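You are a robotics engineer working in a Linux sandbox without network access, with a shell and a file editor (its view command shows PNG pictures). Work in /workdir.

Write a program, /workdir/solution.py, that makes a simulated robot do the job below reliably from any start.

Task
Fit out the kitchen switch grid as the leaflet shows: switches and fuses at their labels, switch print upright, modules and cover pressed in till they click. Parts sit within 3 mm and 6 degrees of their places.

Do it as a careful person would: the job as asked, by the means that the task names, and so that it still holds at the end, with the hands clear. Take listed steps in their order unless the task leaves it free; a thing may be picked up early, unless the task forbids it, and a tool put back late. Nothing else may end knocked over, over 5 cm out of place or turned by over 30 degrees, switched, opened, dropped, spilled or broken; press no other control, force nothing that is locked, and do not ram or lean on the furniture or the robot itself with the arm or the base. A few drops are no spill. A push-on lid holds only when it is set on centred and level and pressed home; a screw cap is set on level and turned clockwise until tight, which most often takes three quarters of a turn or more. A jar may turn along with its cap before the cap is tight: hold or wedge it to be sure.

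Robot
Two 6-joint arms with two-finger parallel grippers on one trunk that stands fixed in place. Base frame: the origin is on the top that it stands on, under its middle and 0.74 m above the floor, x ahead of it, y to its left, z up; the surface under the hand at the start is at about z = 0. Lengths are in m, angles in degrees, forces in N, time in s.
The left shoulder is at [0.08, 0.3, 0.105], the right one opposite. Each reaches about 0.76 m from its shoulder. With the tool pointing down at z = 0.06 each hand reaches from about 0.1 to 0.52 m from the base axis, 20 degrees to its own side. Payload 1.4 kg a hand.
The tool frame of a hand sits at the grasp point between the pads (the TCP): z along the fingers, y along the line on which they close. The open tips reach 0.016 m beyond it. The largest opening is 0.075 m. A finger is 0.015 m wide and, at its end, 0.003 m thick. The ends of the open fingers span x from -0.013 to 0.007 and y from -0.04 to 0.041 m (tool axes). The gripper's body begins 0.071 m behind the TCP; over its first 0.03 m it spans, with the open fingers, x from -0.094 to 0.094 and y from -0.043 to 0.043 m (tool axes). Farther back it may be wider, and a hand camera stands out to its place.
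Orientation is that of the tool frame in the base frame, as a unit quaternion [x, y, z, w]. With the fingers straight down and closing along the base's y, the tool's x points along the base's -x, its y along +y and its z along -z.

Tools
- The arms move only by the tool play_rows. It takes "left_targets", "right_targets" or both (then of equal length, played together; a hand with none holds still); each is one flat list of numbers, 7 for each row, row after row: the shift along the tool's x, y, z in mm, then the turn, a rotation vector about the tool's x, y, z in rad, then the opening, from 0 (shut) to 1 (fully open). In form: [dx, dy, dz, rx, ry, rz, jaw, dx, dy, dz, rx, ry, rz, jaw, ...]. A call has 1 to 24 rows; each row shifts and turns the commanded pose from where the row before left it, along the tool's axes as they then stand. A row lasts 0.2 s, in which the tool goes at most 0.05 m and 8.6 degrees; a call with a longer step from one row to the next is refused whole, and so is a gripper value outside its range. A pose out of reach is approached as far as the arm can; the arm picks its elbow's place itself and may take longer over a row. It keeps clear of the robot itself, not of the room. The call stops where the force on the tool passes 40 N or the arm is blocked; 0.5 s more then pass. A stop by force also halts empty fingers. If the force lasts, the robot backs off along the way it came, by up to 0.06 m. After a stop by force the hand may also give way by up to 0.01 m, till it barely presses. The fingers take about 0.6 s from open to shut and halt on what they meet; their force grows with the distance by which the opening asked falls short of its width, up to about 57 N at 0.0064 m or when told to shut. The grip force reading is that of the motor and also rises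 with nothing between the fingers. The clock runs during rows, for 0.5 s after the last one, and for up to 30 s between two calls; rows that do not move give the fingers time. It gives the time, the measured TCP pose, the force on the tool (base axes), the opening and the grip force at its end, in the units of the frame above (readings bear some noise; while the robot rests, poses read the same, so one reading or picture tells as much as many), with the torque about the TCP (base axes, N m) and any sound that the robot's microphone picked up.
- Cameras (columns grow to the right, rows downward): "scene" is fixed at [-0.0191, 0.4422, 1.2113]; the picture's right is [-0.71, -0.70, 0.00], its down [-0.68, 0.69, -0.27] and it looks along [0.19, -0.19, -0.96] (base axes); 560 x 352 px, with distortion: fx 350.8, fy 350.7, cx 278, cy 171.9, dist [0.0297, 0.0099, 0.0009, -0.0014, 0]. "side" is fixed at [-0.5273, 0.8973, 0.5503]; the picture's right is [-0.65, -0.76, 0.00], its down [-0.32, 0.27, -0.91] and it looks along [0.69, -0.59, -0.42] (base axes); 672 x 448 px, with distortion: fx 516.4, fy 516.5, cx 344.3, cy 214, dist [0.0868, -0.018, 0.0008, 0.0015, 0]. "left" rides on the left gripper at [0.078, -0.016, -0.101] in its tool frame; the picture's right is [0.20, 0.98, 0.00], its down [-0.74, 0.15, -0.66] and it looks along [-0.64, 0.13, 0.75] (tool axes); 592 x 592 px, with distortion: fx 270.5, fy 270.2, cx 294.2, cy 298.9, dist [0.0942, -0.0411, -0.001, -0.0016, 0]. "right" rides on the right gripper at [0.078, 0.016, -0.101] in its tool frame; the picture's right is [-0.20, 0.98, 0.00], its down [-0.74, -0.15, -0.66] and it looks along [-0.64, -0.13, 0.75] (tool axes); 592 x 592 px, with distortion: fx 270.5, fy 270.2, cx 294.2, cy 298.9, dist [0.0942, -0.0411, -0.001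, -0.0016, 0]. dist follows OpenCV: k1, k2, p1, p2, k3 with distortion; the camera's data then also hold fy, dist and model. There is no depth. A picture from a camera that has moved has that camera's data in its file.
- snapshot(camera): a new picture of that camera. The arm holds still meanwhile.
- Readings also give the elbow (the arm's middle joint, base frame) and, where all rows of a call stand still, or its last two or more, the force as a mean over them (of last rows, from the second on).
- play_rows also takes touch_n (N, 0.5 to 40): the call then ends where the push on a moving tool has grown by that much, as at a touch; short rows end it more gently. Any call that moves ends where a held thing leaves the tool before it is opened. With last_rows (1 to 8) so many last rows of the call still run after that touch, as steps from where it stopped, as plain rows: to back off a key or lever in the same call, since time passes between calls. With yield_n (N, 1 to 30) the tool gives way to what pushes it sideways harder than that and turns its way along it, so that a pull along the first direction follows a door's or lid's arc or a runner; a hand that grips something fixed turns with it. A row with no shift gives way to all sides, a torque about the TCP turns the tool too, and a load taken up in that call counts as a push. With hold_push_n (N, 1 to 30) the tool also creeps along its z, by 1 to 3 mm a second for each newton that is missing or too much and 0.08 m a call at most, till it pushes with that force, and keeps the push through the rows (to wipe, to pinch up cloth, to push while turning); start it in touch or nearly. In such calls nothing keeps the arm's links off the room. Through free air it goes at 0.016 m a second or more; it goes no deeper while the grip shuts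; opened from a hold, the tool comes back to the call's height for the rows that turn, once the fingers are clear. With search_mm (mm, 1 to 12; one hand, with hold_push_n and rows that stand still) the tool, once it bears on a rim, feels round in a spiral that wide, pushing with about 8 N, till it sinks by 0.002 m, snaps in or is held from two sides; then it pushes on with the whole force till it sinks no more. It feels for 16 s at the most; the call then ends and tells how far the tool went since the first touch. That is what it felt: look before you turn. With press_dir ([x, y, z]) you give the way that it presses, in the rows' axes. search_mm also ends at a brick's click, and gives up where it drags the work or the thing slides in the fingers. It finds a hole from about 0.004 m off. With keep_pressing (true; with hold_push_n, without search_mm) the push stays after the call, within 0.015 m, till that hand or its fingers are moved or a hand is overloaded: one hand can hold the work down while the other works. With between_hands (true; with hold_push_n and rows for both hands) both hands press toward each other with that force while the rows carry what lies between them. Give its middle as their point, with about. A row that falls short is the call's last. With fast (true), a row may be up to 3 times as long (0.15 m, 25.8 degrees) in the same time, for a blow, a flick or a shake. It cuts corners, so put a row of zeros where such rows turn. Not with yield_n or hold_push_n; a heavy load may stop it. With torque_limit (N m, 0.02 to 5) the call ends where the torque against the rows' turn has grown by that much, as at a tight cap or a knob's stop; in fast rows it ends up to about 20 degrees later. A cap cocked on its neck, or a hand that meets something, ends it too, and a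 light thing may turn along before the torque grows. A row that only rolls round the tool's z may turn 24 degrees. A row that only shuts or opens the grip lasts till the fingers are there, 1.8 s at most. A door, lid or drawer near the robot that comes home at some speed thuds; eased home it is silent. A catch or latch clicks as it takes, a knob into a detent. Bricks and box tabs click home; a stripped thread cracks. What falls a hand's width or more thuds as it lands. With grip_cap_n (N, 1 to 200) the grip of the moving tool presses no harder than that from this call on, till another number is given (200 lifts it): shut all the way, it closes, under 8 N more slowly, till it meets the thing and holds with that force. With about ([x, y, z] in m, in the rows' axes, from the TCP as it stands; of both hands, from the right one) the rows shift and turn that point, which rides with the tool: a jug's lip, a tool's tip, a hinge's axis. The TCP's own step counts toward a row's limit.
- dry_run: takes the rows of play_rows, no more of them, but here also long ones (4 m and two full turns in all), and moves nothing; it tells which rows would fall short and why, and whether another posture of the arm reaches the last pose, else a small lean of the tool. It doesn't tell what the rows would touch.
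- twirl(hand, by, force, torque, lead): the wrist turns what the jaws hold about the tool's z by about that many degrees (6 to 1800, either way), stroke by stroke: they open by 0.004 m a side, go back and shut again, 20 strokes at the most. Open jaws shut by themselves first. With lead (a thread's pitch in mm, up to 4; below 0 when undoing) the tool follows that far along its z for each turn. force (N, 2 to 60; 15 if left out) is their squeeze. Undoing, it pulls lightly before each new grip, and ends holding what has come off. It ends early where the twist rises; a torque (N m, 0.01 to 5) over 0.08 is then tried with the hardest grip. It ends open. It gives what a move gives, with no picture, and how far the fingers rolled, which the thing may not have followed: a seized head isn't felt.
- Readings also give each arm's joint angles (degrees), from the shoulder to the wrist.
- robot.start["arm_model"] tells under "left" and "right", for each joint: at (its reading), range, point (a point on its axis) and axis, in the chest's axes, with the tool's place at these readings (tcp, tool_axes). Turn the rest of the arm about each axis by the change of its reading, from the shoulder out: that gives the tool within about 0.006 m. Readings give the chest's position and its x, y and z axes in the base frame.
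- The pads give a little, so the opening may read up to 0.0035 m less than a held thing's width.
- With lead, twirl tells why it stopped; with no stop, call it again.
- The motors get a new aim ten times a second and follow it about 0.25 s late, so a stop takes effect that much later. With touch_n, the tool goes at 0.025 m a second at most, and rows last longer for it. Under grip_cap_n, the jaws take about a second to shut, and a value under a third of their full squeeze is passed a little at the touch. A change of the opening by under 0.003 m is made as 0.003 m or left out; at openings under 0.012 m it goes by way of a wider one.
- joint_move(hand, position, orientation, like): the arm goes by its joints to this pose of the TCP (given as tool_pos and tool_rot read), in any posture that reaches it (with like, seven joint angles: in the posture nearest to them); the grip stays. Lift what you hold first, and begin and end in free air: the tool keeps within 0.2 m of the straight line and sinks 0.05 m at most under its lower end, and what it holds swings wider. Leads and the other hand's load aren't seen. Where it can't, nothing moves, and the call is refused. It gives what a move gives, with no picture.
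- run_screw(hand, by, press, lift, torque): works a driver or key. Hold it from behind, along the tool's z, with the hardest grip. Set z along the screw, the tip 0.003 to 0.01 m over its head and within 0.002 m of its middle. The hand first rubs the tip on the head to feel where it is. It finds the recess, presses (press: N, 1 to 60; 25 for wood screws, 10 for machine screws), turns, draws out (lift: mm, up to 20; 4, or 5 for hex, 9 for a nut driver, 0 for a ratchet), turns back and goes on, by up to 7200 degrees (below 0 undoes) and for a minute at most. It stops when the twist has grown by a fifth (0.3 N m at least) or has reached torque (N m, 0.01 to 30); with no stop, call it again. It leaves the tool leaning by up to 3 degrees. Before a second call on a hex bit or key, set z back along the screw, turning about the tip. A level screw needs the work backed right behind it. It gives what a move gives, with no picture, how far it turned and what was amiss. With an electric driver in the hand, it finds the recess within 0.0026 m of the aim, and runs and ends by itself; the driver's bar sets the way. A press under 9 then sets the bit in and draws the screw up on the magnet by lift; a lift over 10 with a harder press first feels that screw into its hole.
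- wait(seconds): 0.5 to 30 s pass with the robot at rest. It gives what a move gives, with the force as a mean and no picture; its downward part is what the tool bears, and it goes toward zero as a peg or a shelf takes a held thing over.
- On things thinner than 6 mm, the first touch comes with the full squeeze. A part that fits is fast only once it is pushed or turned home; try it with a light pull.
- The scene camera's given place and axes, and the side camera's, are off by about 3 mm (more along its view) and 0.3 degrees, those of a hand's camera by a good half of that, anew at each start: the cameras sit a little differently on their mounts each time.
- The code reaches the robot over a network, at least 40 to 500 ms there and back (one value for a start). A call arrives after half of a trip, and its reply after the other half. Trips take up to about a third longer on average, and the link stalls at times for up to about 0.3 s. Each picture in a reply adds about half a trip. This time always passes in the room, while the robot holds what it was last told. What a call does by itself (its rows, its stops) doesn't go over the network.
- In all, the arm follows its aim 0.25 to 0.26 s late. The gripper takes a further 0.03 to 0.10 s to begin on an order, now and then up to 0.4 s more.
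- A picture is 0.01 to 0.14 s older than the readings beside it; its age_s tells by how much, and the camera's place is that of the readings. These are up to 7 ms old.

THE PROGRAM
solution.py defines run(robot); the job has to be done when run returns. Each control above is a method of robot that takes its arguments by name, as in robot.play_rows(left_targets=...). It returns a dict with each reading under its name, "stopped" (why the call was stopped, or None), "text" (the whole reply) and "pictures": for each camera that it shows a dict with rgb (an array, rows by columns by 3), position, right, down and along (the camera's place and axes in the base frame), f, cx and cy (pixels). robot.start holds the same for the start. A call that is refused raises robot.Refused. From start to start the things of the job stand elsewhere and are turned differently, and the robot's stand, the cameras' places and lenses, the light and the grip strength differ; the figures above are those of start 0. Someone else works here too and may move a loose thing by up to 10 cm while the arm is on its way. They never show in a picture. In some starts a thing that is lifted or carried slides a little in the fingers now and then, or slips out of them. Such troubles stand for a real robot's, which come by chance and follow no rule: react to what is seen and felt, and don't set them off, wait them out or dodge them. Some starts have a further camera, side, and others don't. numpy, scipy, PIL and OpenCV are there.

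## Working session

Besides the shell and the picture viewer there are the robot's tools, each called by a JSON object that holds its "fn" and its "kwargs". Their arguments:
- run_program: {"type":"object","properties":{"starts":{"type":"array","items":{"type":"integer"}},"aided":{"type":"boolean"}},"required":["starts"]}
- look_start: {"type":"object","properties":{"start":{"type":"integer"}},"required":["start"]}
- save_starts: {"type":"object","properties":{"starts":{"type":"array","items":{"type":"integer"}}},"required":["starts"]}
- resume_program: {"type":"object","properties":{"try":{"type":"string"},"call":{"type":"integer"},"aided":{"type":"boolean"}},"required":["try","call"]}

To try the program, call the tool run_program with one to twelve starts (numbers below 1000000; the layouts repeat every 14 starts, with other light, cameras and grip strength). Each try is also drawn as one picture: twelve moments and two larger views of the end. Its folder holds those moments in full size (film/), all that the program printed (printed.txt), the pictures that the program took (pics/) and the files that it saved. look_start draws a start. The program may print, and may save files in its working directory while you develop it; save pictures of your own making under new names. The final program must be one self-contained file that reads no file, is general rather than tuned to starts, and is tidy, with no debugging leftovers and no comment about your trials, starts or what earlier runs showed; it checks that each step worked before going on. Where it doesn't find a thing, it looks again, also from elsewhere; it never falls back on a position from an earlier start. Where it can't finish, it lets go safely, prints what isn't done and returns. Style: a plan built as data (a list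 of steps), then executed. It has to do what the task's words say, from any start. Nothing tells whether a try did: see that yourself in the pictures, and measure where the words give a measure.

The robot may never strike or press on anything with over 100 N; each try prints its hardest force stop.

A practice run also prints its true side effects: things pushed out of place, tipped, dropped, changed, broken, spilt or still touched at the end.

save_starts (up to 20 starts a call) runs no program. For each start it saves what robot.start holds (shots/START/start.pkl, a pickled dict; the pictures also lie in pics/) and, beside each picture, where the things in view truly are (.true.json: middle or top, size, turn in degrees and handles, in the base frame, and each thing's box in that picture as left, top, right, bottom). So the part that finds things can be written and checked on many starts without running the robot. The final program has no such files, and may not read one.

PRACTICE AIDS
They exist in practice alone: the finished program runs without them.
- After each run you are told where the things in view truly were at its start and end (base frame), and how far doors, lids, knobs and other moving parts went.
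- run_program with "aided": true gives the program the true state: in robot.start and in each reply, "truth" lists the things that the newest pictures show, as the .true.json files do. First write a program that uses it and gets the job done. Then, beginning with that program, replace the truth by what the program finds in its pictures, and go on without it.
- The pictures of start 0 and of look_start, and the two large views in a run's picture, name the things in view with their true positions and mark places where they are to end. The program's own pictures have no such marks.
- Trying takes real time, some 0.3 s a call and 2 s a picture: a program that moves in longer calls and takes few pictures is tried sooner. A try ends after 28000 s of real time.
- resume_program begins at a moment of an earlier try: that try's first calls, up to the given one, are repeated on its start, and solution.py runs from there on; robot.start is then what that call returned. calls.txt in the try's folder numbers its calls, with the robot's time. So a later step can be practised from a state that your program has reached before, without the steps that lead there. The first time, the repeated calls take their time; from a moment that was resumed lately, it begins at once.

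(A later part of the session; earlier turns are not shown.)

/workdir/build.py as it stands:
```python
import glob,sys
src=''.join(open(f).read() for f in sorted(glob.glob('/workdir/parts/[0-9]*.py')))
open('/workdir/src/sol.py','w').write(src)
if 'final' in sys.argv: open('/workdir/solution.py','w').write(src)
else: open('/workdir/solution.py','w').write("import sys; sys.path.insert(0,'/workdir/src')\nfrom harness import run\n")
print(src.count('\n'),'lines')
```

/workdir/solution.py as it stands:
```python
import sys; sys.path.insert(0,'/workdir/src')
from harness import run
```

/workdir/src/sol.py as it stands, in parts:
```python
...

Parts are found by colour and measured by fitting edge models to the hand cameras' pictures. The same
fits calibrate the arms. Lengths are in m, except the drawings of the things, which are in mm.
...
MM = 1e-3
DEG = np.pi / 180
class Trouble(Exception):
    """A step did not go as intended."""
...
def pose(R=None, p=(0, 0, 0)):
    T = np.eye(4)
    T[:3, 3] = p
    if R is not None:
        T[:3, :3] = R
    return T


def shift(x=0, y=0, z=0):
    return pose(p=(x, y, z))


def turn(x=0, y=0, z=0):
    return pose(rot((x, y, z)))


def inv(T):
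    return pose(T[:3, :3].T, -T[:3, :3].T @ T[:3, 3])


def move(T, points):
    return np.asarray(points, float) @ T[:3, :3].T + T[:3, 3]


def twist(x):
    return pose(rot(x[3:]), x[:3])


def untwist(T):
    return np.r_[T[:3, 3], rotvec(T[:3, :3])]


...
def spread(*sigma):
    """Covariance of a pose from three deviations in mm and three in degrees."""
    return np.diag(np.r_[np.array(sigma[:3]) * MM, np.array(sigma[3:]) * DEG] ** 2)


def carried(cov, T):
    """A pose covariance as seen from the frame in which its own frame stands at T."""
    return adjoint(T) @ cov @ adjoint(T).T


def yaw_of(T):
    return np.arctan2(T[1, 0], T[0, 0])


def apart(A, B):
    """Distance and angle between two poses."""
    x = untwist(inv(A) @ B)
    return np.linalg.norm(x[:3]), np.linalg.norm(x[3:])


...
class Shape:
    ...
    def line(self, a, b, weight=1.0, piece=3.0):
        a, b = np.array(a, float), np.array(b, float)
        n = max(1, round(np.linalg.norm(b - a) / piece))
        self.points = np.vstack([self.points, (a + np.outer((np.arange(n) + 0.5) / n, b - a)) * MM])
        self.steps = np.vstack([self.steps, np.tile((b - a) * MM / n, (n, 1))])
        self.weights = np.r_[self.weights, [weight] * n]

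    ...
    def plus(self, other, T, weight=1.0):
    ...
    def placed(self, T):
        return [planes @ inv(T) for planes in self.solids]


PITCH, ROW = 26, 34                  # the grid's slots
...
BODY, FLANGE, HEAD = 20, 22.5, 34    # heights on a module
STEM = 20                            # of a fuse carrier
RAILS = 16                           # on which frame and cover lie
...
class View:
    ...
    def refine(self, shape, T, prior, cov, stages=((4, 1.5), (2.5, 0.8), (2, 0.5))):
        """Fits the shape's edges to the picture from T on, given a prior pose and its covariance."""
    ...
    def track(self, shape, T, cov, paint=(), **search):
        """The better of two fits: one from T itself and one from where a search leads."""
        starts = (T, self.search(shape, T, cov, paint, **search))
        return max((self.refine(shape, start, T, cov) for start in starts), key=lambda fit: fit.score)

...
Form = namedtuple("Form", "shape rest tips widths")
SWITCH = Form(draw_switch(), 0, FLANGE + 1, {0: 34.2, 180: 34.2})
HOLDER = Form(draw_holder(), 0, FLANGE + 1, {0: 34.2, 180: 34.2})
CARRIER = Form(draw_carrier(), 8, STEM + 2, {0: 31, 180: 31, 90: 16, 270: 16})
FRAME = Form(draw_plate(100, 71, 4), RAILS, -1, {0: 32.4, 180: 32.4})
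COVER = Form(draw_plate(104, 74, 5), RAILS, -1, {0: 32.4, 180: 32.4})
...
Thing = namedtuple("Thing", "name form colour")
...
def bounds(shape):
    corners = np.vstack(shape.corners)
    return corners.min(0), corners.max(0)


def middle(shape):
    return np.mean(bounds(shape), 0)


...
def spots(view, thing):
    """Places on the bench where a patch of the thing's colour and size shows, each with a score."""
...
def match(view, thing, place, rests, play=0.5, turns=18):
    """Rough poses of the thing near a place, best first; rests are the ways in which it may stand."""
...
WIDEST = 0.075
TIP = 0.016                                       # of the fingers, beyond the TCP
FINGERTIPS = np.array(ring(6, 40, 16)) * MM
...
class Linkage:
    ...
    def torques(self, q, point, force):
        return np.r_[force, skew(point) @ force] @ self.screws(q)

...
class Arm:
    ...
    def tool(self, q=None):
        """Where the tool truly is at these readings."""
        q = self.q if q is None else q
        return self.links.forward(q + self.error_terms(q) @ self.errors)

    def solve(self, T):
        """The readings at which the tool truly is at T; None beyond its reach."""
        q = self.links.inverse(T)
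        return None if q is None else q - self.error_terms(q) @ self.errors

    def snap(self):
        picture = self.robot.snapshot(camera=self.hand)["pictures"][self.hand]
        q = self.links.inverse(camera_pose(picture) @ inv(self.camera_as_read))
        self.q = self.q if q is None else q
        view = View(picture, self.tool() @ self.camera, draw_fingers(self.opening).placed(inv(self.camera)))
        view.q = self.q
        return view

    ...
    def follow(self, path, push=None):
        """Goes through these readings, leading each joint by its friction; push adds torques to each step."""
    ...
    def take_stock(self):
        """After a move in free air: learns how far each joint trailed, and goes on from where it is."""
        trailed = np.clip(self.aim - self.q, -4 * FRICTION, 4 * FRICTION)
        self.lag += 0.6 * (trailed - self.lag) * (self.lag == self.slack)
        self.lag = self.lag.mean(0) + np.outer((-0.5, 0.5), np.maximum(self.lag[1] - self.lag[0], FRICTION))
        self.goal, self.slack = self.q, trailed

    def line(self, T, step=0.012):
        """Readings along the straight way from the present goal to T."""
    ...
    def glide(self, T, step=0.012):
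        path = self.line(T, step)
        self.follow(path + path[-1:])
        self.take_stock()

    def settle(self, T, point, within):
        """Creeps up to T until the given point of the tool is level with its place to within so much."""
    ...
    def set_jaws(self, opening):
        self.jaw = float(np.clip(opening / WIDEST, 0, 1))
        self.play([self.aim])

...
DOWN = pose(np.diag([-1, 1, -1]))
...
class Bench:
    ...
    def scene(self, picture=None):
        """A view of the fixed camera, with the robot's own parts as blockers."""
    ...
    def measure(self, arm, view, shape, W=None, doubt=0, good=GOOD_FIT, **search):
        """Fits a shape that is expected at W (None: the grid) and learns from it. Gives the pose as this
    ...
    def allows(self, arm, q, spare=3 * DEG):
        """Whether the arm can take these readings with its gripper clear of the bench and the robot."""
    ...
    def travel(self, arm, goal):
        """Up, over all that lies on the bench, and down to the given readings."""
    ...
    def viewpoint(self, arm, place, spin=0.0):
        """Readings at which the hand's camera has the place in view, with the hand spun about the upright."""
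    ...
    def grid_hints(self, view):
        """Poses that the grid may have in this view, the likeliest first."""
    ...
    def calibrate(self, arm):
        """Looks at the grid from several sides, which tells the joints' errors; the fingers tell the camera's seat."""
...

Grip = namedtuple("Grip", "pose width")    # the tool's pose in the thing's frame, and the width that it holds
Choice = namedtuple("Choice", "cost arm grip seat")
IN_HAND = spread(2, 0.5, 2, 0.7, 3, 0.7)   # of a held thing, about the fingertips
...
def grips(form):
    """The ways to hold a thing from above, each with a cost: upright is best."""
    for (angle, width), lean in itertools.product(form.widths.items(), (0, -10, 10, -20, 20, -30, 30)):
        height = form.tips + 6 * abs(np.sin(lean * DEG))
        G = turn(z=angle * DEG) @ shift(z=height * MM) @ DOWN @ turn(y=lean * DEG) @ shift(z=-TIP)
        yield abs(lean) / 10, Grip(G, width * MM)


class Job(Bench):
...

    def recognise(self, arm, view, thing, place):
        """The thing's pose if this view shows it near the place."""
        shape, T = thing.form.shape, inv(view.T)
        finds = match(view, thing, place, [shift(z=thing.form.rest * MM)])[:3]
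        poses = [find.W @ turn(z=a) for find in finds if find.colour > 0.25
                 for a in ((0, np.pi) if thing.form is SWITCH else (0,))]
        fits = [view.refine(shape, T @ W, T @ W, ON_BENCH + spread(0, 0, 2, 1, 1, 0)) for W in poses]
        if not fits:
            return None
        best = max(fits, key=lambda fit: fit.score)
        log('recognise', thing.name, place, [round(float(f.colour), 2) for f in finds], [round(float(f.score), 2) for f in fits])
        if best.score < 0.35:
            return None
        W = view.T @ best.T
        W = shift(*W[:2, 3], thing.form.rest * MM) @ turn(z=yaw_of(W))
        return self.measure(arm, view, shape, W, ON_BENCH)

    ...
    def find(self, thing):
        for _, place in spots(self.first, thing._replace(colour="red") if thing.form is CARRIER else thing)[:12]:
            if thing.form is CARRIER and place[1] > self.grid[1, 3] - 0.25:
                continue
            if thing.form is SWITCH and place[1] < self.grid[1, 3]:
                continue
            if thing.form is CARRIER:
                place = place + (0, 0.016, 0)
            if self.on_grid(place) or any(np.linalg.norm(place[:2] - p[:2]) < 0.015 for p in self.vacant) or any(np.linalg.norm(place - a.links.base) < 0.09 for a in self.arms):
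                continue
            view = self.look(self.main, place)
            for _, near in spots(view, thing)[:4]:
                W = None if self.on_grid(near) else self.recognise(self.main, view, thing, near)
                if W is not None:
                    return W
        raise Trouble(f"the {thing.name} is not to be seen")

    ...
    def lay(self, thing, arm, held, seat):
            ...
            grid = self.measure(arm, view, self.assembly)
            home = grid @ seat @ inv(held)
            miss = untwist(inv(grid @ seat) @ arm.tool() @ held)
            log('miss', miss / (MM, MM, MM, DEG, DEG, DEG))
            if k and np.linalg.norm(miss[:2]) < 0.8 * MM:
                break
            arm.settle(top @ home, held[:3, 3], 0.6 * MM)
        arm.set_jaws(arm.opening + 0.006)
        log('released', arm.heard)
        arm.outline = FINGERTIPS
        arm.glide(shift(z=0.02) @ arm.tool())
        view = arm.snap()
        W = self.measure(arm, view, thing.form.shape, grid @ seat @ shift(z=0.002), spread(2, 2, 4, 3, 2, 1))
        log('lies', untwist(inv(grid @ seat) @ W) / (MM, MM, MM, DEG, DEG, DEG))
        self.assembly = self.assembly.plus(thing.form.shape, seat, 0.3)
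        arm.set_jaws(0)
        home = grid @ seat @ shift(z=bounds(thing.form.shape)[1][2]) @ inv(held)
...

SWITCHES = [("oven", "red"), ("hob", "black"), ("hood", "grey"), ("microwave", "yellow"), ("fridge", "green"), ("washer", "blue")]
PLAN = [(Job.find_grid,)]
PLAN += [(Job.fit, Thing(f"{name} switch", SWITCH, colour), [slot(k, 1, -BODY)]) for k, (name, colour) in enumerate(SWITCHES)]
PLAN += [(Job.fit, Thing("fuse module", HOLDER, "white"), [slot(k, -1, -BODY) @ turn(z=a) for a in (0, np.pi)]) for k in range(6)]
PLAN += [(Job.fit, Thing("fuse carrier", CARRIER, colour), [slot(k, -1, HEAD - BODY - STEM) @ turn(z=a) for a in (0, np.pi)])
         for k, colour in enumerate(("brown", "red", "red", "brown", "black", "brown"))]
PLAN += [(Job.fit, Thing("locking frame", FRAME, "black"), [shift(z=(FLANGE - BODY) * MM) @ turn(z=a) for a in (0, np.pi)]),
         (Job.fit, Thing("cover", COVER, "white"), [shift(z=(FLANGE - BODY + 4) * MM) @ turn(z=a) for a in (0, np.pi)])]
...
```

```bash
cd /workdir; cat > parts/70_job.py <<'E'
# ---------------------------------------------------------------- the job

Grip = namedtuple("Grip", "pose width")    # the tool's pose in the thing's frame, and the width that it holds
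Choice = namedtuple("Choice", "cost arm grip seat")
IN_HAND = spread(2, 0.5, 2, 0.7, 3, 0.7)   # of a held thing, about the fingertips
ON_BENCH = spread(3, 3, 0.5, 0.4, 0.4, 6)


def grips(form):
    """The ways to hold a thing from above, each with a cost: upright is best."""
    for (angle, width), lean in itertools.product(form.widths.items(), (0, -10, 10, -20, 20, -30, 30)):
        if angle % 180:
            continue
        height = form.tips + 6 * abs(np.sin(lean * DEG))
        bias = np.clip(3.5 - 0.2 * lean, 0, 5) * (form in (SWITCH, HOLDER))
        G = turn(z=angle * DEG) @ shift(z=height * MM) @ DOWN @ shift(x=bias * MM) @ turn(y=-lean * DEG) @ shift(z=-TIP)
        yield abs(lean) / 10 + 5 * (lean < -10), Grip(G, width * MM)


class Job(Bench):
    def __init__(self, robot):
        super().__init__(robot)
        self.views = []

    def find_grid(self):
        view = self.scene(self.robot.start["pictures"]["scene"])
        for W in self.grid_hints(view)[:3]:
            self.grid = W if np.sin(yaw_of(W)) < 0 else W @ turn(z=np.pi)
            self.main = min(self.arms, key=lambda arm: np.linalg.norm(arm.links.base - W[:3, 3]))
            self.calibrate(self.main)
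            return

    def look(self, arm, place, spin=0.0):
        view = super().look(arm, place, spin)
        if view is not None:
            view.arm, view.place, view.spent, view.finds = arm, place, [], {}
            self.views.append(view)
        return view

    def inspect(self, place):
        arm = min(self.arms, key=lambda arm: self.viewpoint(arm, place)[0] + 3 * (arm is not self.main))
        if arm not in self.calibrated:
            self.calibrate(arm)
        return self.look(arm, place)

    def recognise(self, view, thing, place):
        """The thing's pose if this view shows it near the place."""
        shape, T = thing.form.shape, inv(view.T)
        finds = match(view, thing, place, [shift(z=thing.form.rest * MM)])[:3]
        poses = [find.W @ turn(z=a) for find in finds if find.colour > 0.25
                 for a in ((0, np.pi) if thing.form is SWITCH else (0,))]
        fits = [view.refine(shape, T @ W, T @ W, ON_BENCH + spread(0, 0, 2, 1, 1, 0)) for W in poses]
        if not fits:
            return None
        best = max(fits, key=lambda fit: fit.score)
        log('recognise', view.n, thing.name, place, [round(float(f.colour), 2) for f in finds], [round(float(f.score), 2) for f in fits])
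        if best.score < 0.4:
            return None
        W = view.T @ best.T
        W = shift(*W[:2, 3], thing.form.rest * MM) @ turn(z=yaw_of(W))
        return W if thing.form is not SWITCH or np.sin(yaw_of(W)) < 0 else W @ turn(z=np.pi)

    def on_grid(self, place):
        return (np.abs(move(inv(self.grid), place)[:2]) < (0.1, 0.07)).all()

    def sightings(self, view, thing):
        key = id(thing.form), thing.colour
        if key not in view.finds:
            view.T = view.arm.tool(view.q) @ view.arm.camera
            places = [place for _, place in spots(view, thing) if not self.on_grid(place)][:6]
            view.finds[key] = [W for W in (self.recognise(view, thing, place) for place in places) if W is not None]
        return [W for W in view.finds[key] if all(np.linalg.norm(W[:2, 3] - place[:2]) > 0.02 for place in view.spent)]

    def forget(self, place):
        for view in self.views:
            view.spent.append(place)

    def places_to_look(self, thing):
        yield from [place for _, place in spots(self.scene(), thing) if not self.on_grid(place)][:3]
        sweep = [np.array([x, self.grid[1, 3] + y, 0.02]) for y in (-0.2, 0.2, -0.42, 0.42, 0) for x in (0.17, 0.38)]
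        yield from sorted(sweep, key=lambda p: max([0] + [k for k, v in enumerate(self.views) if np.linalg.norm((v.place - p)[:2]) < 0.1]))

    def find(self, thing):
        places = self.places_to_look(thing)
        while True:
            W = next((W for view in self.views[::-1] for W in self.sightings(view, thing)), None)
            place = next(places, None) if W is None else move(W, middle(thing.form.shape))
            if place is None:
                raise Trouble(f"the {thing.name} is not to be seen")
            if W is not None:
                self.forget(place)
            view = self.inspect(place)
            W = None if W is None or view is None else self.recognise(view, thing, place)
            if W is not None:
                view.spent.append(place)
                return self.measure(view.arm, view, thing.form.shape, W, ON_BENCH)

    def reaches(self, arm, T, rise):
        return all(self.allows(arm, arm.solve(shift(z=z) @ T)) for z in (0, rise))

    def choices(self, thing, W, seats):
        found = []
        for arm, (cost, grip), seat in itertools.product(self.arms, grips(thing.form), seats):
            if self.reaches(arm, W @ grip.pose, 0.045) and self.reaches(arm, self.grid @ seat @ grip.pose, 0.045):
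                found.append(Choice(cost + (arm is not self.main), arm, grip, seat))
        return sorted(found, key=lambda choice: choice.cost)

    def pick(self, thing, W, arm, grip):
        shape = thing.form.shape
        if arm not in self.calibrated:
            self.calibrate(arm)
        arm.jaw = (grip.width + 0.011) / WIDEST
        above = shift(z=0.032)
        self.travel(arm, arm.solve(above @ W @ grip.pose))
        for _ in range(3):
            view = arm.snap()
            seen = self.measure(arm, view, shape, W, ON_BENCH)
            if seen is None:
                raise Trouble("lost")
            W = seen
            distance, angle = apart(arm.tool(), above @ W @ grip.pose)
            log('pick', distance, angle / DEG)
            arm.glide(above @ W @ grip.pose)
            if distance < 0.008 and angle < 6 * DEG:
                break
        arm.glide(shift(z=0.003) @ W @ grip.pose)
        arm.settle(W @ grip.pose, (0, 0, TIP), 1.2 * MM)
        x = untwist(inv(shift(z=TIP)) @ inv(arm.tool()) @ W @ grip.pose @ shift(z=TIP))
        held = shift(z=TIP) @ twist(x * (1, 0, 1, 0, 1, 0)) @ shift(z=-TIP) @ inv(grip.pose)
        arm.set_jaws(0)
        log('opening', arm.opening, arm.force, x / (MM, MM, MM, DEG, DEG, DEG))
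        self.forget(W[:3, 3])
        arm.take_stock()
        arm.glide(shift(z=0.035) @ arm.tool())
        held = self.in_hand(arm, arm.snap(), thing, held)
        arm.outline = np.vstack([FINGERTIPS, move(held, np.vstack(shape.corners))])
        return held

    def in_hand(self, arm, view, thing, held):
        cov = carried(IN_HAND, inv(held) @ shift(z=TIP))
        fit = view.track(thing.form.shape, inv(arm.camera) @ held, cov)
        log('in hand', round(fit.score, 2), untwist(shift(z=-TIP) @ arm.camera @ fit.T @ inv(held) @ shift(z=TIP)) / (MM, MM, MM, DEG, DEG, DEG), arm.opening)
        view.blockers += thing.form.shape.placed(fit.T)
        return arm.camera @ fit.T

    def press(self, arm, point, most, state):
        for first in range(0, most, 6):
            if arm.heard:
                break
            forces = first + 1.5 * np.arange(1, 5)
            try:
                arm.follow([arm.goal] * 4, [arm.links.torques(arm.goal, point, np.array([0, 0, -force])) for force in forces])
            except Trouble as e:
                log('press', e)
                break
            state()
        arm.follow([arm.goal] * 3); state()

    def insert(self, thing, arm, held, seat):
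        depth = BODY * MM
        self.travel(arm, arm.solve(shift(z=depth + 0.022) @ self.grid @ seat @ inv(held)))
        for k in range(4):
            view = arm.snap()
            held = self.in_hand(arm, view, thing, held)
            grid = self.measure(arm, view, self.assembly)
            home = grid @ seat @ inv(held)
            miss = untwist(inv(grid @ seat) @ arm.tool() @ held)
            log('miss', miss / (MM, MM, MM, DEG, DEG, DEG))
            if k and np.linalg.norm(miss[:2]) < 0.8 * MM:
                break
            if k == 0:
                arm.glide(shift(z=depth + 0.008) @ home)
            arm.settle(shift(z=depth + 0.004) @ home, held[:3, 3], 0.7 * MM)
        state = lambda: log('   ', untwist(inv(grid @ seat) @ arm.tool() @ held) / (MM, MM, MM, DEG, DEG, DEG), arm.force, arm.opening, arm.heard)
        arm.follow(arm.line(shift(z=depth - 0.012) @ home, 0.002)); state()
        arm.follow(arm.line(home, 0.004)); state()
        self.press(arm, move(home, (0, 0, TIP)), 30 if thing.form is not CARRIER else 18, state)
        arm.set_jaws(arm.opening + 0.009)
        arm.outline = FINGERTIPS
        arm.glide(shift(z=0.035) @ home)
        view = arm.snap()
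        own = thing.form.shape.placed(inv(view.T) @ grid @ seat)
        view.blockers += own
        grid = self.measure(arm, view, self.assembly)
        view.blockers = view.blockers[:-len(own)] + self.assembly.placed(inv(view.T) @ grid)
        T = inv(view.T) @ grid @ seat
        fit = view.track(thing.form.shape, T, spread(0.5, 0.5, 4, 1, 1, 1))
        log('seated', round(fit.score, 2), untwist(inv(T) @ fit.T) / (MM, MM, MM, DEG, DEG, DEG))
        self.assembly = self.assembly.plus(thing.form.shape, seat)

    def fit(self, thing, seats):
        W = self.find(thing)
        choices = self.choices(thing, W, seats)
        if not choices:
            log('NO CHOICE', W[:3, 3])
            return self.fit(thing, seats)
        cost, arm, grip, seat = choices[0]
        log(thing.name, W[:3, 3], yaw_of(W) / DEG, arm.hand, cost, grip.pose[:3, :3].round(2).tolist())
        held = self.pick(thing, W, arm, grip)
        (self.lay if thing.form.rest == RAILS else self.insert)(thing, arm, held, seat)

    def do(self, step, *args):
        try:
            step(self, *args)
        except Trouble as e:
            log('TROUBLE', e)
            return 'seen' in str(e)
        return True

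    def lay(self, thing, arm, held, seat):
        top = shift(z=0.027 - seat[2, 3])
        self.travel(arm, arm.solve(shift(z=0.015) @ top @ self.grid @ seat @ inv(held)))
        for k in range(4):
            view = arm.snap()
            held = self.in_hand(arm, view, thing, held)
            grid = self.measure(arm, view, self.assembly)
            home = grid @ seat @ inv(held)
            miss = untwist(inv(grid @ seat) @ arm.tool() @ held)
            log('miss', miss / (MM, MM, MM, DEG, DEG, DEG))
            if k and np.linalg.norm(miss[:2]) < 0.8 * MM:
                break
            arm.settle(top @ home, held[:3, 3], 0.6 * MM)
        arm.set_jaws(arm.opening + 0.006)
        log('released', arm.heard)
        arm.outline = FINGERTIPS
        arm.glide(shift(z=0.02) @ arm.tool())
        view = arm.snap()
        W = self.measure(arm, view, thing.form.shape, grid @ seat @ shift(z=0.002), spread(2, 2, 4, 3, 2, 1))
        log('lies', untwist(inv(grid @ seat) @ W) / (MM, MM, MM, DEG, DEG, DEG))
        self.assembly = self.assembly.plus(thing.form.shape, seat, 0.3)
        arm.set_jaws(0)
        home = grid @ seat @ shift(z=bounds(thing.form.shape)[1][2]) @ inv(held)
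        home = shift(z=grid[2, 3] + seat[2, 3] + bounds(thing.form.shape)[1][2] + TIP - home[2, 3]) @ home
        arm.glide(shift(z=0.02) @ home)
        arm.settle(shift(z=0.015) @ home, (0, 0, TIP), 1.5 * MM)
        state = lambda: log('   ', untwist(inv(home) @ arm.tool()) / (MM, MM, MM, DEG, DEG, DEG), arm.force, arm.opening, arm.heard)
        arm.follow(arm.line(home, 0.004)); state()
        self.press(arm, move(home, (0, 0, TIP)), 30 if thing.form is COVER else 18, state)
        arm.glide(shift(z=0.04) @ home)
        arm.set_jaws(WIDEST)
        self.measure(arm, arm.snap(), self.assembly)


def slot(column, row, z):
    return shift((column - 2.5) * PITCH * MM, row * ROW * MM, z * MM)


SWITCHES = [("oven", "red"), ("hob", "black"), ("hood", "grey"), ("microwave", "yellow"), ("fridge", "green"), ("washer", "blue")]
PLAN = [(Job.find_grid,)]
PLAN += [(Job.fit, Thing(f"{name} switch", SWITCH, colour), [slot(k, 1, -BODY)]) for k, (name, colour) in enumerate(SWITCHES)]
PLAN += [(Job.fit, Thing("fuse module", HOLDER, "white"), [slot(k, -1, -BODY) @ turn(z=a) for a in (0, np.pi)]) for k in range(6)]
PLAN += [(Job.fit, Thing("fuse carrier", CARRIER, colour), [slot(k, -1, HEAD - BODY - STEM) @ turn(z=a) for a in (0, np.pi)])
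         for k, colour in enumerate(("brown", "red", "red", "brown", "black", "brown"))]
PLAN += [(Job.fit, Thing("locking frame", FRAME, "black"), [shift(z=(FLANGE - BODY) * MM) @ turn(z=a) for a in (0, np.pi)]),
         (Job.fit, Thing("cover", COVER, "white"), [shift(z=(FLANGE - BODY + 4) * MM) @ turn(z=a) for a in (0, np.pi)])]


def log(*a):
    pass
E
sed -i 's/^SWITCH = Form(draw_switch(), 0, FLANGE + 1,/SWITCH = Form(draw_switch(), 0, FLANGE + 2.5,/; s/^HOLDER = Form(draw_holder(), 0, FLANGE + 1,/HOLDER = Form(draw_holder(), 0, FLANGE + 2.5,/' parts/40_things.py
python - <<'E'
import sys; sys.path.insert(0,'/workdir/src')
from sol import *
# lean sign check: positive lean must lower the camera
for lean in (0,20):
    G=DOWN@turn(y=-lean*DEG); print(lean, move(G,(0.078,0,-0.101)))
E
python build.py; echo '{}' > cfg.json
```

```text
0 [-0.078  0.     0.101]
20 [-0.10784006  0.          0.06823138]
1206 lines
```

{"fn": "run_program", "kwargs": {"starts": [0]}}

```text
start 0: the program ran to its end; ended at 928 s after 586 calls; force stops 0; side effects: none; picture: runs/010_start0/film.png
truly, at the start (base frame, m): thirteen amp fuse carrier middle [0.137, -0.158, 0.023], turned 155.0 degrees; three amp fuse carrier middle [0.12, -0.086, 0.023], turned 155.0 degrees; three amp fuse carrier middle [0.179, -0.178, 0.023], turned 155.0 degrees; thirteen amp fuse carrier middle [0.204, -0.125, 0.023], turned 155.0 degrees; five amp fuse carrier middle [0.162, -0.106, 0.023], turned 155.0 degrees; thirteen amp fuse carrier middle [0.096, -0.139, 0.023], turned 155.0 degrees; locking frame middle [0.435, 0.607, 0.018], turned -96.0 degrees; oven switch module middle [0.404, 0.425, 0.019], turned -103.0 degrees; hob switch module middle [0.126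, 0.485, 0.019], turned -70.0 degrees; hood switch module middle [0.313, 0.568, 0.019], turned -93.0 degrees; microwave switch module middle [0.239, 0.651, 0.019], turned -51.0 degrees; fridge switch module middle [0.109, 0.542, 0.019], turned -113.0 degrees; washer switch module middle [0.317, 0.462, 0.019], turned -87.0 degrees; fuse module middle [0.119, 0.2, 0.017], turned -62.0 degrees; fuse module middle [0.156, 0.06, 0.017], turned -78.0 degrees; fuse module middle [0.09, 0.076, 0.017], turned -81.0 degrees
truly, at the end (base frame, m): thirteen amp fuse carrier middle [0.226, 0.294, 0.073], turned 90.0 degrees; three amp fuse carrier middle [0.228, 0.32, 0.073], turned 88.0 degrees; three amp fuse carrier middle [0.23, 0.347, 0.065], turned -87.0 degrees; thirteen amp fuse carrier middle [0.204, -0.124, 0.023], turned 155.0 degrees; five amp fuse carrier middle [0.162, -0.105, 0.023], turned 155.0 degrees; thirteen amp fuse carrier middle [0.091, 0.473, 0.007], turned 72.0 degrees; locking frame middle [0.435, 0.607, 0.018], turned -96.0 degrees; oven switch module middle [0.299, 0.365, 0.044], turned -90.0 degrees; hob switch module middle [0.299, 0.339, 0.044], turned -90.0 degrees; hood switch module middle [0.299, 0.313, 0.044], turned -90.0 degrees; microwave switch module middle [0.299, 0.287, 0.043], turned -90.0 degrees; fridge switch module middle [0.299, 0.261, 0.044], turned -90.0 degrees; washer switch module middle [0.299, 0.235, 0.044], turned -90.0 degrees; fuse module middle [0.231, 0.235, 0.041], turned -90.0 degrees; fuse module middle [0.231, 0.339, 0.041], turned -90.0 degrees; fuse module middle [0.231, 0.261, 0.041], turned -90.0 degrees
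```

```bash
cd /workdir; grep -v "recognise\|measure\|in hand\|^\[[0-9]*\] errors" runs/010*/log.txt | cut -c1-130 | awk '/step 1 /,/step 4 /' | head -70; grep "=== step\|TROUBLE\|NO CH\|end t\|seated" runs/010*/log.txt | cut -c1-120
```

```text
[16] === step 1 t 41.7 real 33
[19] oven switch [0.41 0.42 0.  ] -105.0611 left 0.0 [[1.0, -0.0, 0.0], [-0.0, -1.0, 0.0], [0.0, 0.0, -1.0]]
[21] pick 0.006 0.4913
[25] opening 0.033 [ 0.4 -0.5  2. ] [-0.67 -0.16  0.58  0.07 -0.06 -0.12]
[29] miss [-0.53  1.12 42.7   0.45  0.46  0.08]
[32] miss [ 0.84  0.68 23.61 -0.02 -0.05 -0.2 ]
[34] miss [ 0.17  0.6  23.53 -0.   -0.03  0.13]
[35]     [-1.11  0.07 11.98 -0.12  0.18  0.22] [-0.8  0.3  4.4] 0.033 
[36]     [-1.02 -0.04  6.83  0.13  0.16  0.09] [-0.5 -0.1  5.8] 0.033 
[37]     [-1.98 -0.52  4.38  0.07  0.22  0.07] [-0.4 -1.2 10. ] 0.033 
[38]     [-1.55 -0.99  1.17 -0.27  0.17 -0.06] [ 0.9 -0.5 13.6] 0.033 
[39]     [-1.39 -1.25 -1.38 -0.4   0.1  -0.06] [-1.2 -1.2 17.4] 0.033 snap
[40]     [-0.48 -0.43 -0.21 -0.06 -0.16 -0.12] [-0.4 -0.3  2.3] 0.033 
[43] seated 0.61 [-0.11  0.35  0.   -0.18 -1.19 -0.04]
[43] === step 2 t 84.8 real 82
[45] hob switch [ 0.13  0.48 -0.  ] -72.1859 left 0.0 [[1.0, -0.0, 0.0], [-0.0, -1.0, 0.0], [0.0, 0.0, -1.0]]
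[47] pick 0.001 0.9267
[51] opening 0.033 [-0.6 -0.5  2.7] [ 0.42  0.24  0.03  0.16 -0.29  0.05]
[55] miss [ 1.39 -0.24 42.54  0.15 -0.12  0.05]
[61] miss [ 0.67  0.83 22.9  -0.22  0.1  -0.16]
[63] miss [ 0.69  0.44 23.05 -0.23  0.1  -0.23]
[65] miss [-0.16  0.55 24.14  0.06 -0.06 -0.11]
[66]     [-0.46 -0.26 11.95  0.08  0.08 -0.02] [ 0.5 -0.2  5.5] 0.033 
[67]     [-0.74 -0.17  5.53  0.31  0.12  0.06] [-0.1  1.   6.1] 0.033 
[68]     [-1.15 -0.54  4.1   0.1   0.24  0.12] [-0.4  0.6 10.3] 0.033 
[69]     [-1.41 -0.93  0.79 -0.25  0.35  0.34] [-0.8  0.7 12. ] 0.033 
[70]     [-1.84 -1.22 -1.4  -0.43  0.29  0.46] [-3.2 -1.3 18.4] 0.033 snap
[71]     [-0.42 -0.51 -0.56 -0.19 -0.07  0.34] [-0.8 -0.7  1.5] 0.033 
[74] seated 0.61 [-0.26  0.33 -0.21 -0.26 -0.91  0.24]
[74] === step 3 t 131.3 real 137
[76] hood switch [0.33 0.56 0.  ] -95.3613 left 0.0 [[1.0, -0.0, 0.0], [-0.0, -1.0, 0.0], [0.0, 0.0, -1.0]]
[78] pick 0.0049 0.5642
[82] opening 0.033 [0.4 0.1 1.2] [ 0.23 -0.24 -1.48  0.34 -0.25  0.11]
[86] miss [ 1.06 -1.04 43.75  0.05  0.1   0.49]
[90] miss [ 1.15  1.42 22.95 -0.07 -0.19 -0.18]
[94] miss [-1.45  0.64 24.59  0.24  0.18  0.24]
[100] miss [-0.14  1.05 25.25  0.14  0.12  0.02]
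[104]     [-1.18  0.18 12.71  0.41  0.35  0.02] [-0.6  1.3  5. ] 0.033 
[105]     [-1.    0.2   9.05  0.49  0.34  0.01] [0.  0.2 6.6] 0.033 
[106]     [-1.6  -0.42  5.17  0.21  0.49  0.1 ] [-1.1  1.5 11.6] 0.033 
[107]     [-2.42 -0.75  3.83  0.14  0.69  0.01] [-0.1  1.4 15.4] 0.033 
[108]     [-2.22 -1.18 -0.19 -0.36  0.56  0.11] [-2.3  0.6 18.5] 0.033 snap
[109]     [-0.81 -0.22  0.99 -0.04  0.25  0.04] [-0.6  0.7  3.7] 0.033 
[112] seated 0.61 [ 0.03  0.14  0.52 -0.38 -0.96 -0.18]
[112] === step 4 t 184.1 real 201
[0] === step 0 t 0 real 0
[16] === step 1 t 41.7 real 33
[43] seated 0.61 [-0.11  0.35  0.   -0.18 -1.19 -0.04]
[43] === step 2 t 84.8 real 82
[74] seated 0.61 [-0.26  0.33 -0.21 -0.26 -0.91  0.24]
[74] === step 3 t 131.3 real 137
[112] seated 0.61 [ 0.03  0.14  0.52 -0.38 -0.96 -0.18]
[112] === step 4 t 184.1 real 201
[147] seated 0.67 [ 0.24  0.04  0.23 -0.11  0.66  0.08]
[147] === step 5 t 236.3 real 262
[180] seated 0.63 [-0.23  0.2  -0.43 -0.21 -1.14  0.2 ]
[180] === step 6 t 287.8 real 320
[206] seated 0.65 [ 0.38 -0.03  0.04 -0.33  1.12  0.09]
[206] === step 7 t 330.5 real 371
[241] seated 0.65 [ 0.14  0.06 -0.09  0.09  0.39 -0.22]
[241] === step 8 t 380.2 real 436
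[285] seated 0.72 [ 0.02 -0.08 -0.12 -0.05 -0.49  0.14]
[285] === step 9 t 439.6 real 513
[328] seated 0.75 [ 0.01 -0.14 -0.02  0.1  -0.38  0.03]
[328] === step 10 t 499.0 real 587
[361] seated 0.72 [ 0.05 -0.05  0.24 -0.   -0.13  0.15]
[361] === step 11 t 545.6 real 647
[393] seated 0.71 [ 0.09 -0.13 -0.24  0.14 -0.36  0.09]
[393] === step 12 t 592.2 real 709
[437] seated 0.64 [-0.08  0.06 -0.02  0.2  -0.55  0.02]
[437] === step 13 t 682.5 real 809
[476] seated 0.35 [-0.08  0.04 -1.75  0.14 -0.41 -0.21]
[476] === step 14 t 752.6 real 884
[519] seated 0.38 [-0.05  0.16 -0.35 -0.81 -0.13  0.29]
[519] === step 15 t 815.3 real 954
[549] seated 0.33 [ 0.1  -0.14  6.64  0.55  0.38 -0.62]
[549] === step 16 t 865.0 real 1010
[584] seated 0.42 [-0.01 -0.33 -1.76  0.65  0.03  0.02]
[584] === step 17 t 919.2 real 1073
[586] TROUBLE the arm fell short
[586] end t 927.7 real 1079 cpu 58
```

View /workdir/runs/010_start0/film.png

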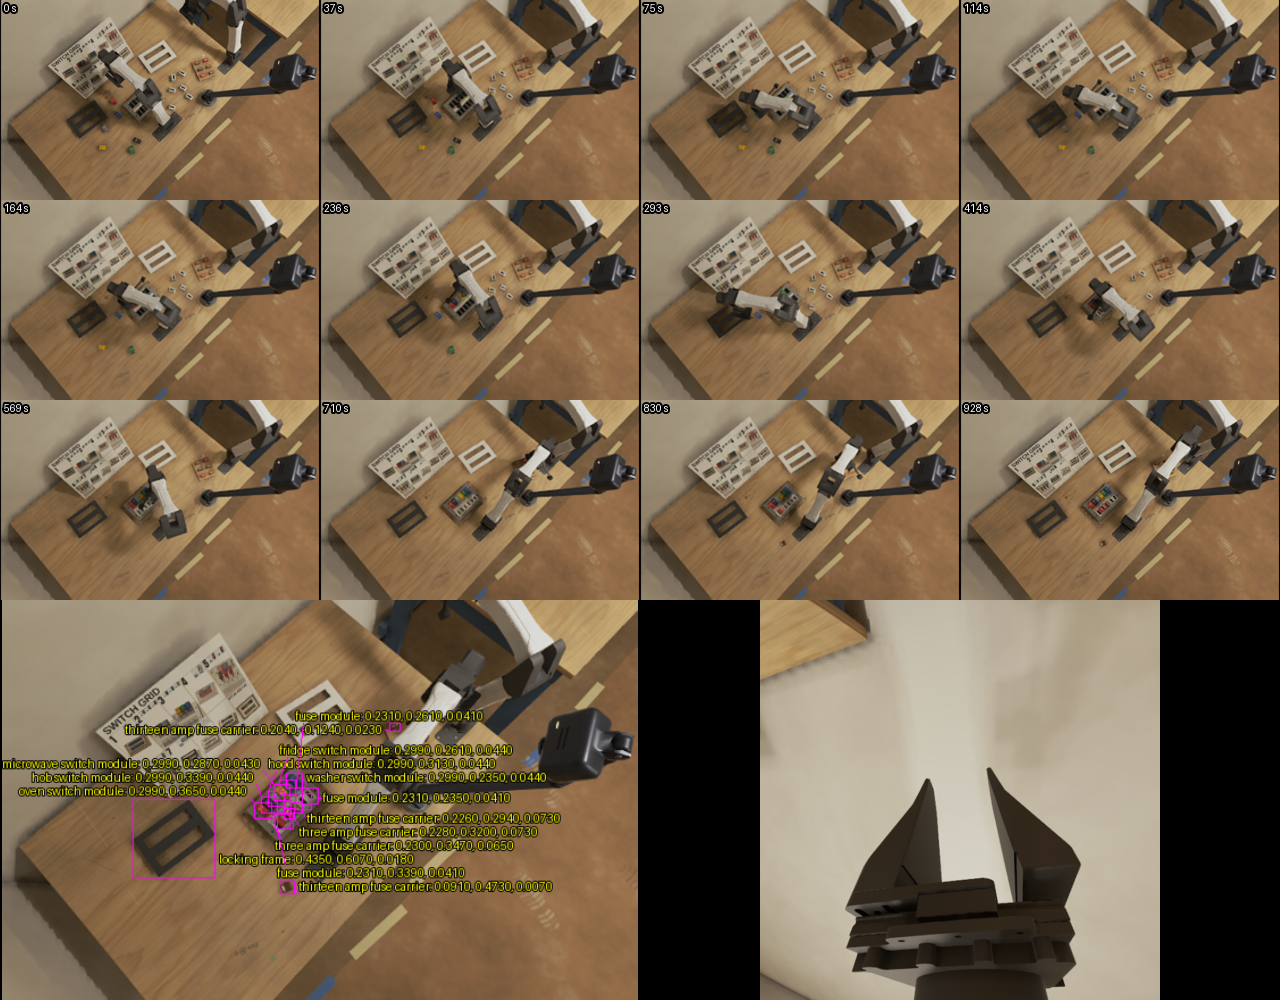

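```bash
cd /workdir; awk '/step 13 /,/step 14 /' runs/010*/log.txt | cut -c1-150 | grep -v "recognise [0-9]\{1,3\} .*xx" | tail -48; grep snapshot runs/010*/calls.txt | awk '$1>436 && $1<480 {print $1}' | xargs
```

```text
[437] === step 13 t 682.5 real 809
[437] recognise 400 fuse carrier [0.32 0.43 0.03] [0.27, 0.22, 0.26] [0.31, 0.26]
[437] recognise 363 fuse carrier [ 0.14 -0.05  0.03] [0.24, 0.18, 0.27] [0.19]
[437] recognise 330 fuse carrier [ 0.1  -0.13  0.03] [0.4, 0.36, 0.26] [0.5, 0.4, 0.4]
[437] recognise 330 fuse carrier [ 0.14 -0.15  0.03] [0.29, 0.33, 0.32] [0.33, 0.4, 0.44]
[437] recognise 330 fuse carrier [ 0.13 -0.18  0.03] [0.38, 0.37, 0.34] [0.33, 0.22, 0.28]
[443] recognise 443 fuse carrier [ 0.1  -0.13  0.02] [0.31, 0.37, 0.31] [0.46, 0.45, 0.27]
[443]   measure part 443 0.57 [-0.   -3.37  0.13 -0.04 -0.02 -0.41] ('at', array([  96.5 , -146.19,    8.02]), np.float64(-25.1))
[443] fuse carrier [ 0.1  -0.15  0.01] -25.1494 left 1.0 [[-0.98, 0.0, 0.17], [0.0, 1.0, 0.0], [-0.17, 0.0, -0.98]]
[445]   measure part 445 0.47 [ 4.78  6.41  0.47  0.09 -0.06  0.77] ('at', array([ 102.98, -142.55,    8.23]), np.float64(-24.4))
[445] pick 0.0072 0.5182
[453] opening 0.0296 [-0.4  1.5  1.3] [ 0.17  0.23  0.65 -0.06  0.22 -0.02]
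[455] in hand 0.45 [-0.07 -0.18  0.22 -0.16  1.88 -0.16] 0.0296
[458] in hand 0.63 [-0.15  0.03  0.89 -0.25 -0.63  0.08] 0.0296
[458]   measure grid 458 0.6 [ 2.87 -1.14 -0.84 -0.34  0.29 -0.04] 
[458] miss [-1.17 -2.03 39.82  0.35 -0.65  0.02]
[467] in hand 0.6 [-0.24  0.05  0.34 -0.08  0.1   0.03] 0.0296
[467]   measure grid 467 0.58 [ 2.53 -0.69 -0.93 -0.26  0.47 -0.18] 
[467] miss [-0.43 -0.55 23.78  0.01  0.08  0.36]
[468]     [ 0.09 -1.93 14.84 -0.07  0.07  0.27] [-0.5 -0.8  9.4] 0.0296 
[469]     [ 0.27 -1.58 14.37  0.42  0.23  0.18] [-1.7 -0.9 16.3] 0.0296 
[470]     [ 0.14 -2.22 12.15  0.58  0.18  0.3 ] [-1.8 -1.9 19.7] 0.0296 
[471]     [ 0.59 -3.72 10.73  0.21  0.22  0.24] [-2.8 -1.2 23.9] 0.0296 
[472]     [ 0.88 -3.74 10.44  0.21  0.13  0.25] [-2.1 -2.6 30.2] 0.0296 
[473]     [-0.18 -1.61 12.66  0.69  0.43  0.19] [-2.1 -0.5 15.4] 0.0296 
[476]   measure grid 476 0.58 [ 1.83 -0.78 -0.94 -0.14  0.44 -0.15] 
[476] seated 0.35 [-0.08  0.04 -1.75  0.14 -0.41 -0.21]
[476] errors [ 0.32 -1.76  2.32 -2.57 -2.06  0.67  0.    0.17 -0.14 -1.33 -1.81  0.04] [ 1.71 -0.08  0.94 -4.19 -2.69  3.85  0.   -0.01  0.09  1.02  0
[476] === step 14 t 752.6 real 884
437 443 445 455 458 467 476 479
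```

```bash
cd /workdir; python w/ov.py 10 443,445,455,458,467,476 2 2 100,60,500,320
```

```text
(no output)
```

View /workdir/w/a.png

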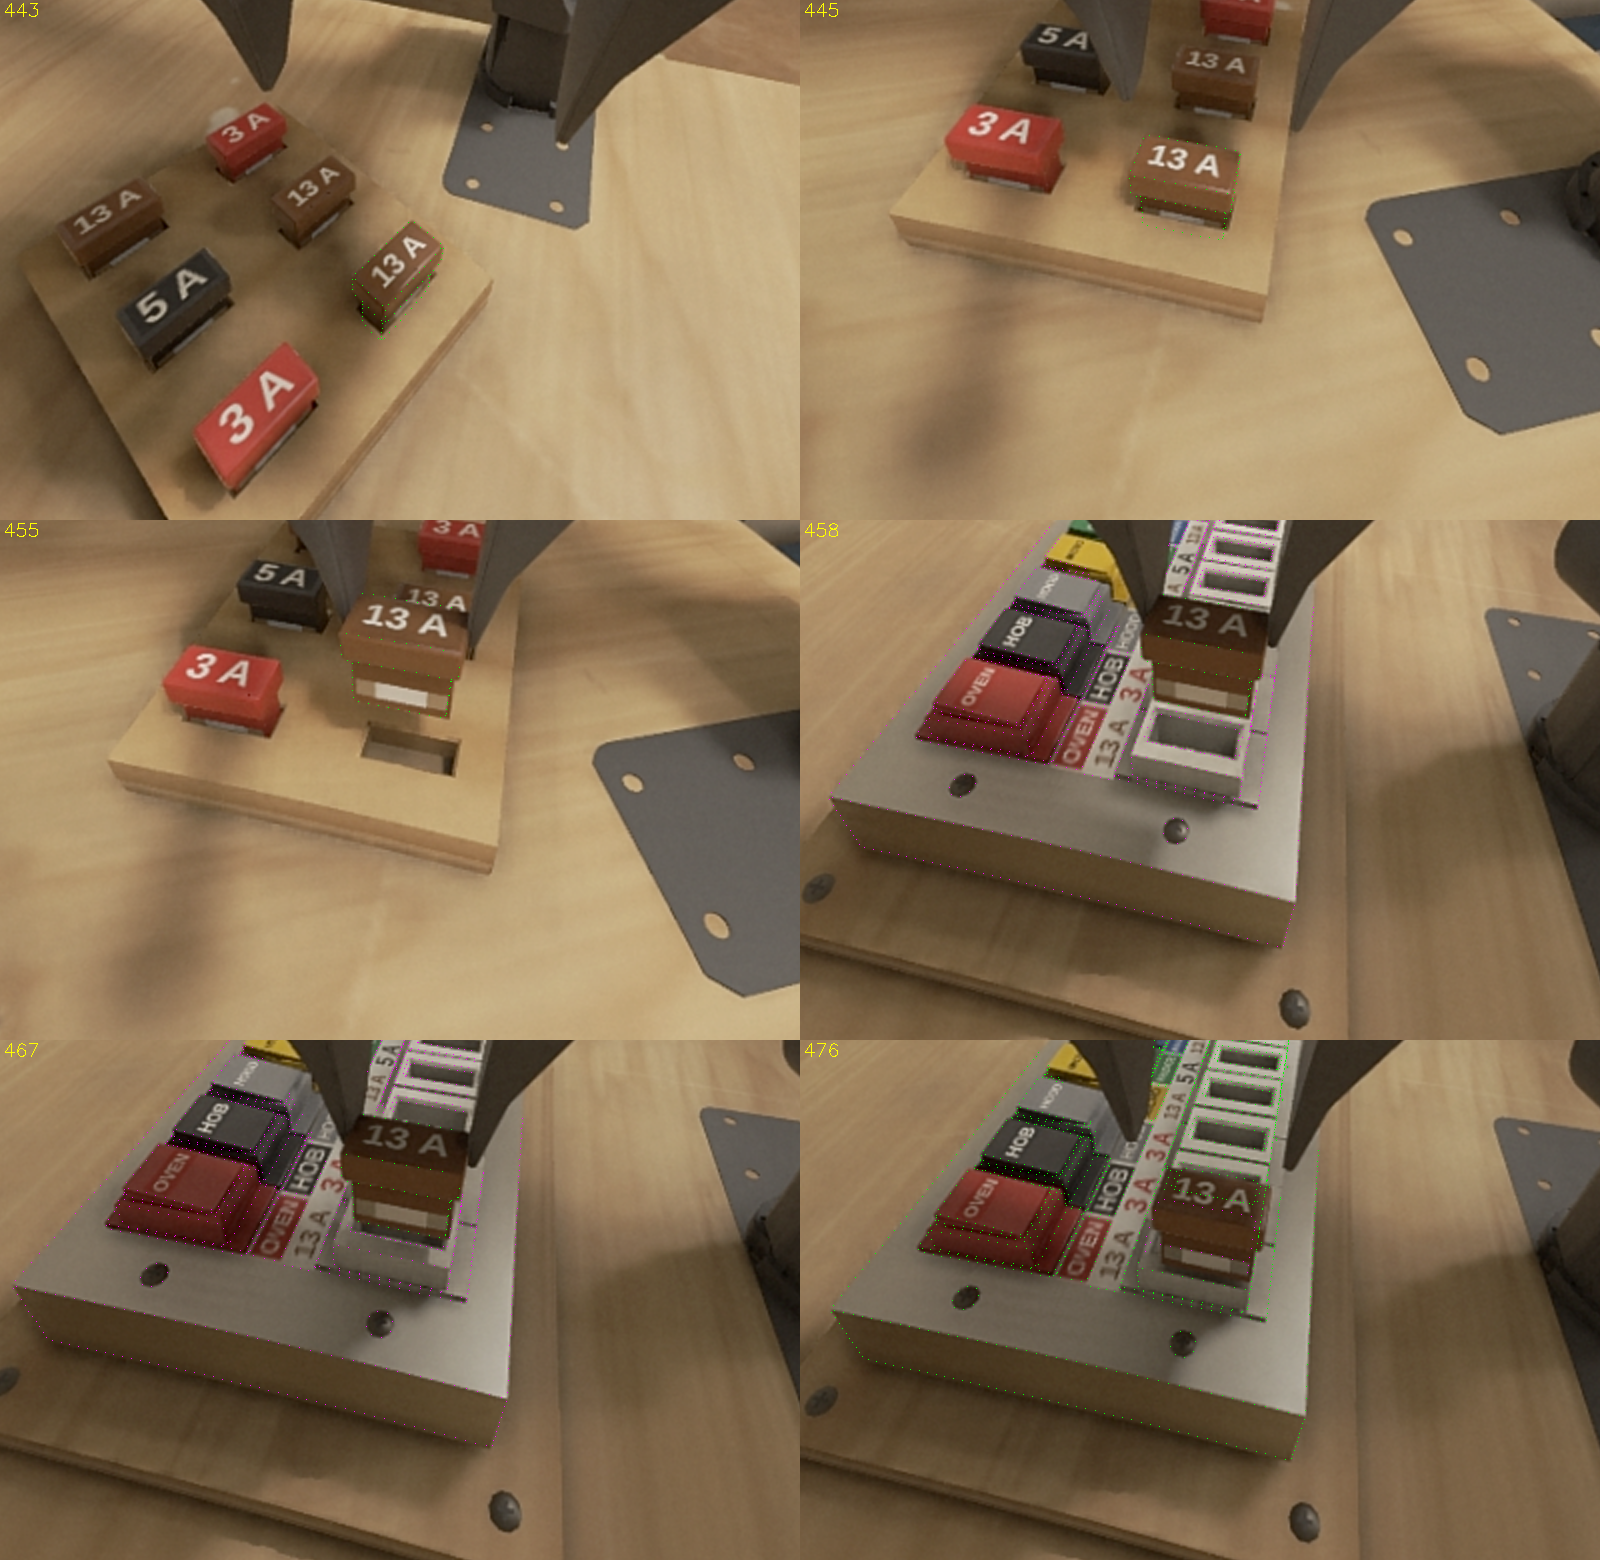

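```bash
cd /workdir; python w/ov.py 10 455,458,467,476 2 5 190,100,350,250
```

```text
(no output)
```

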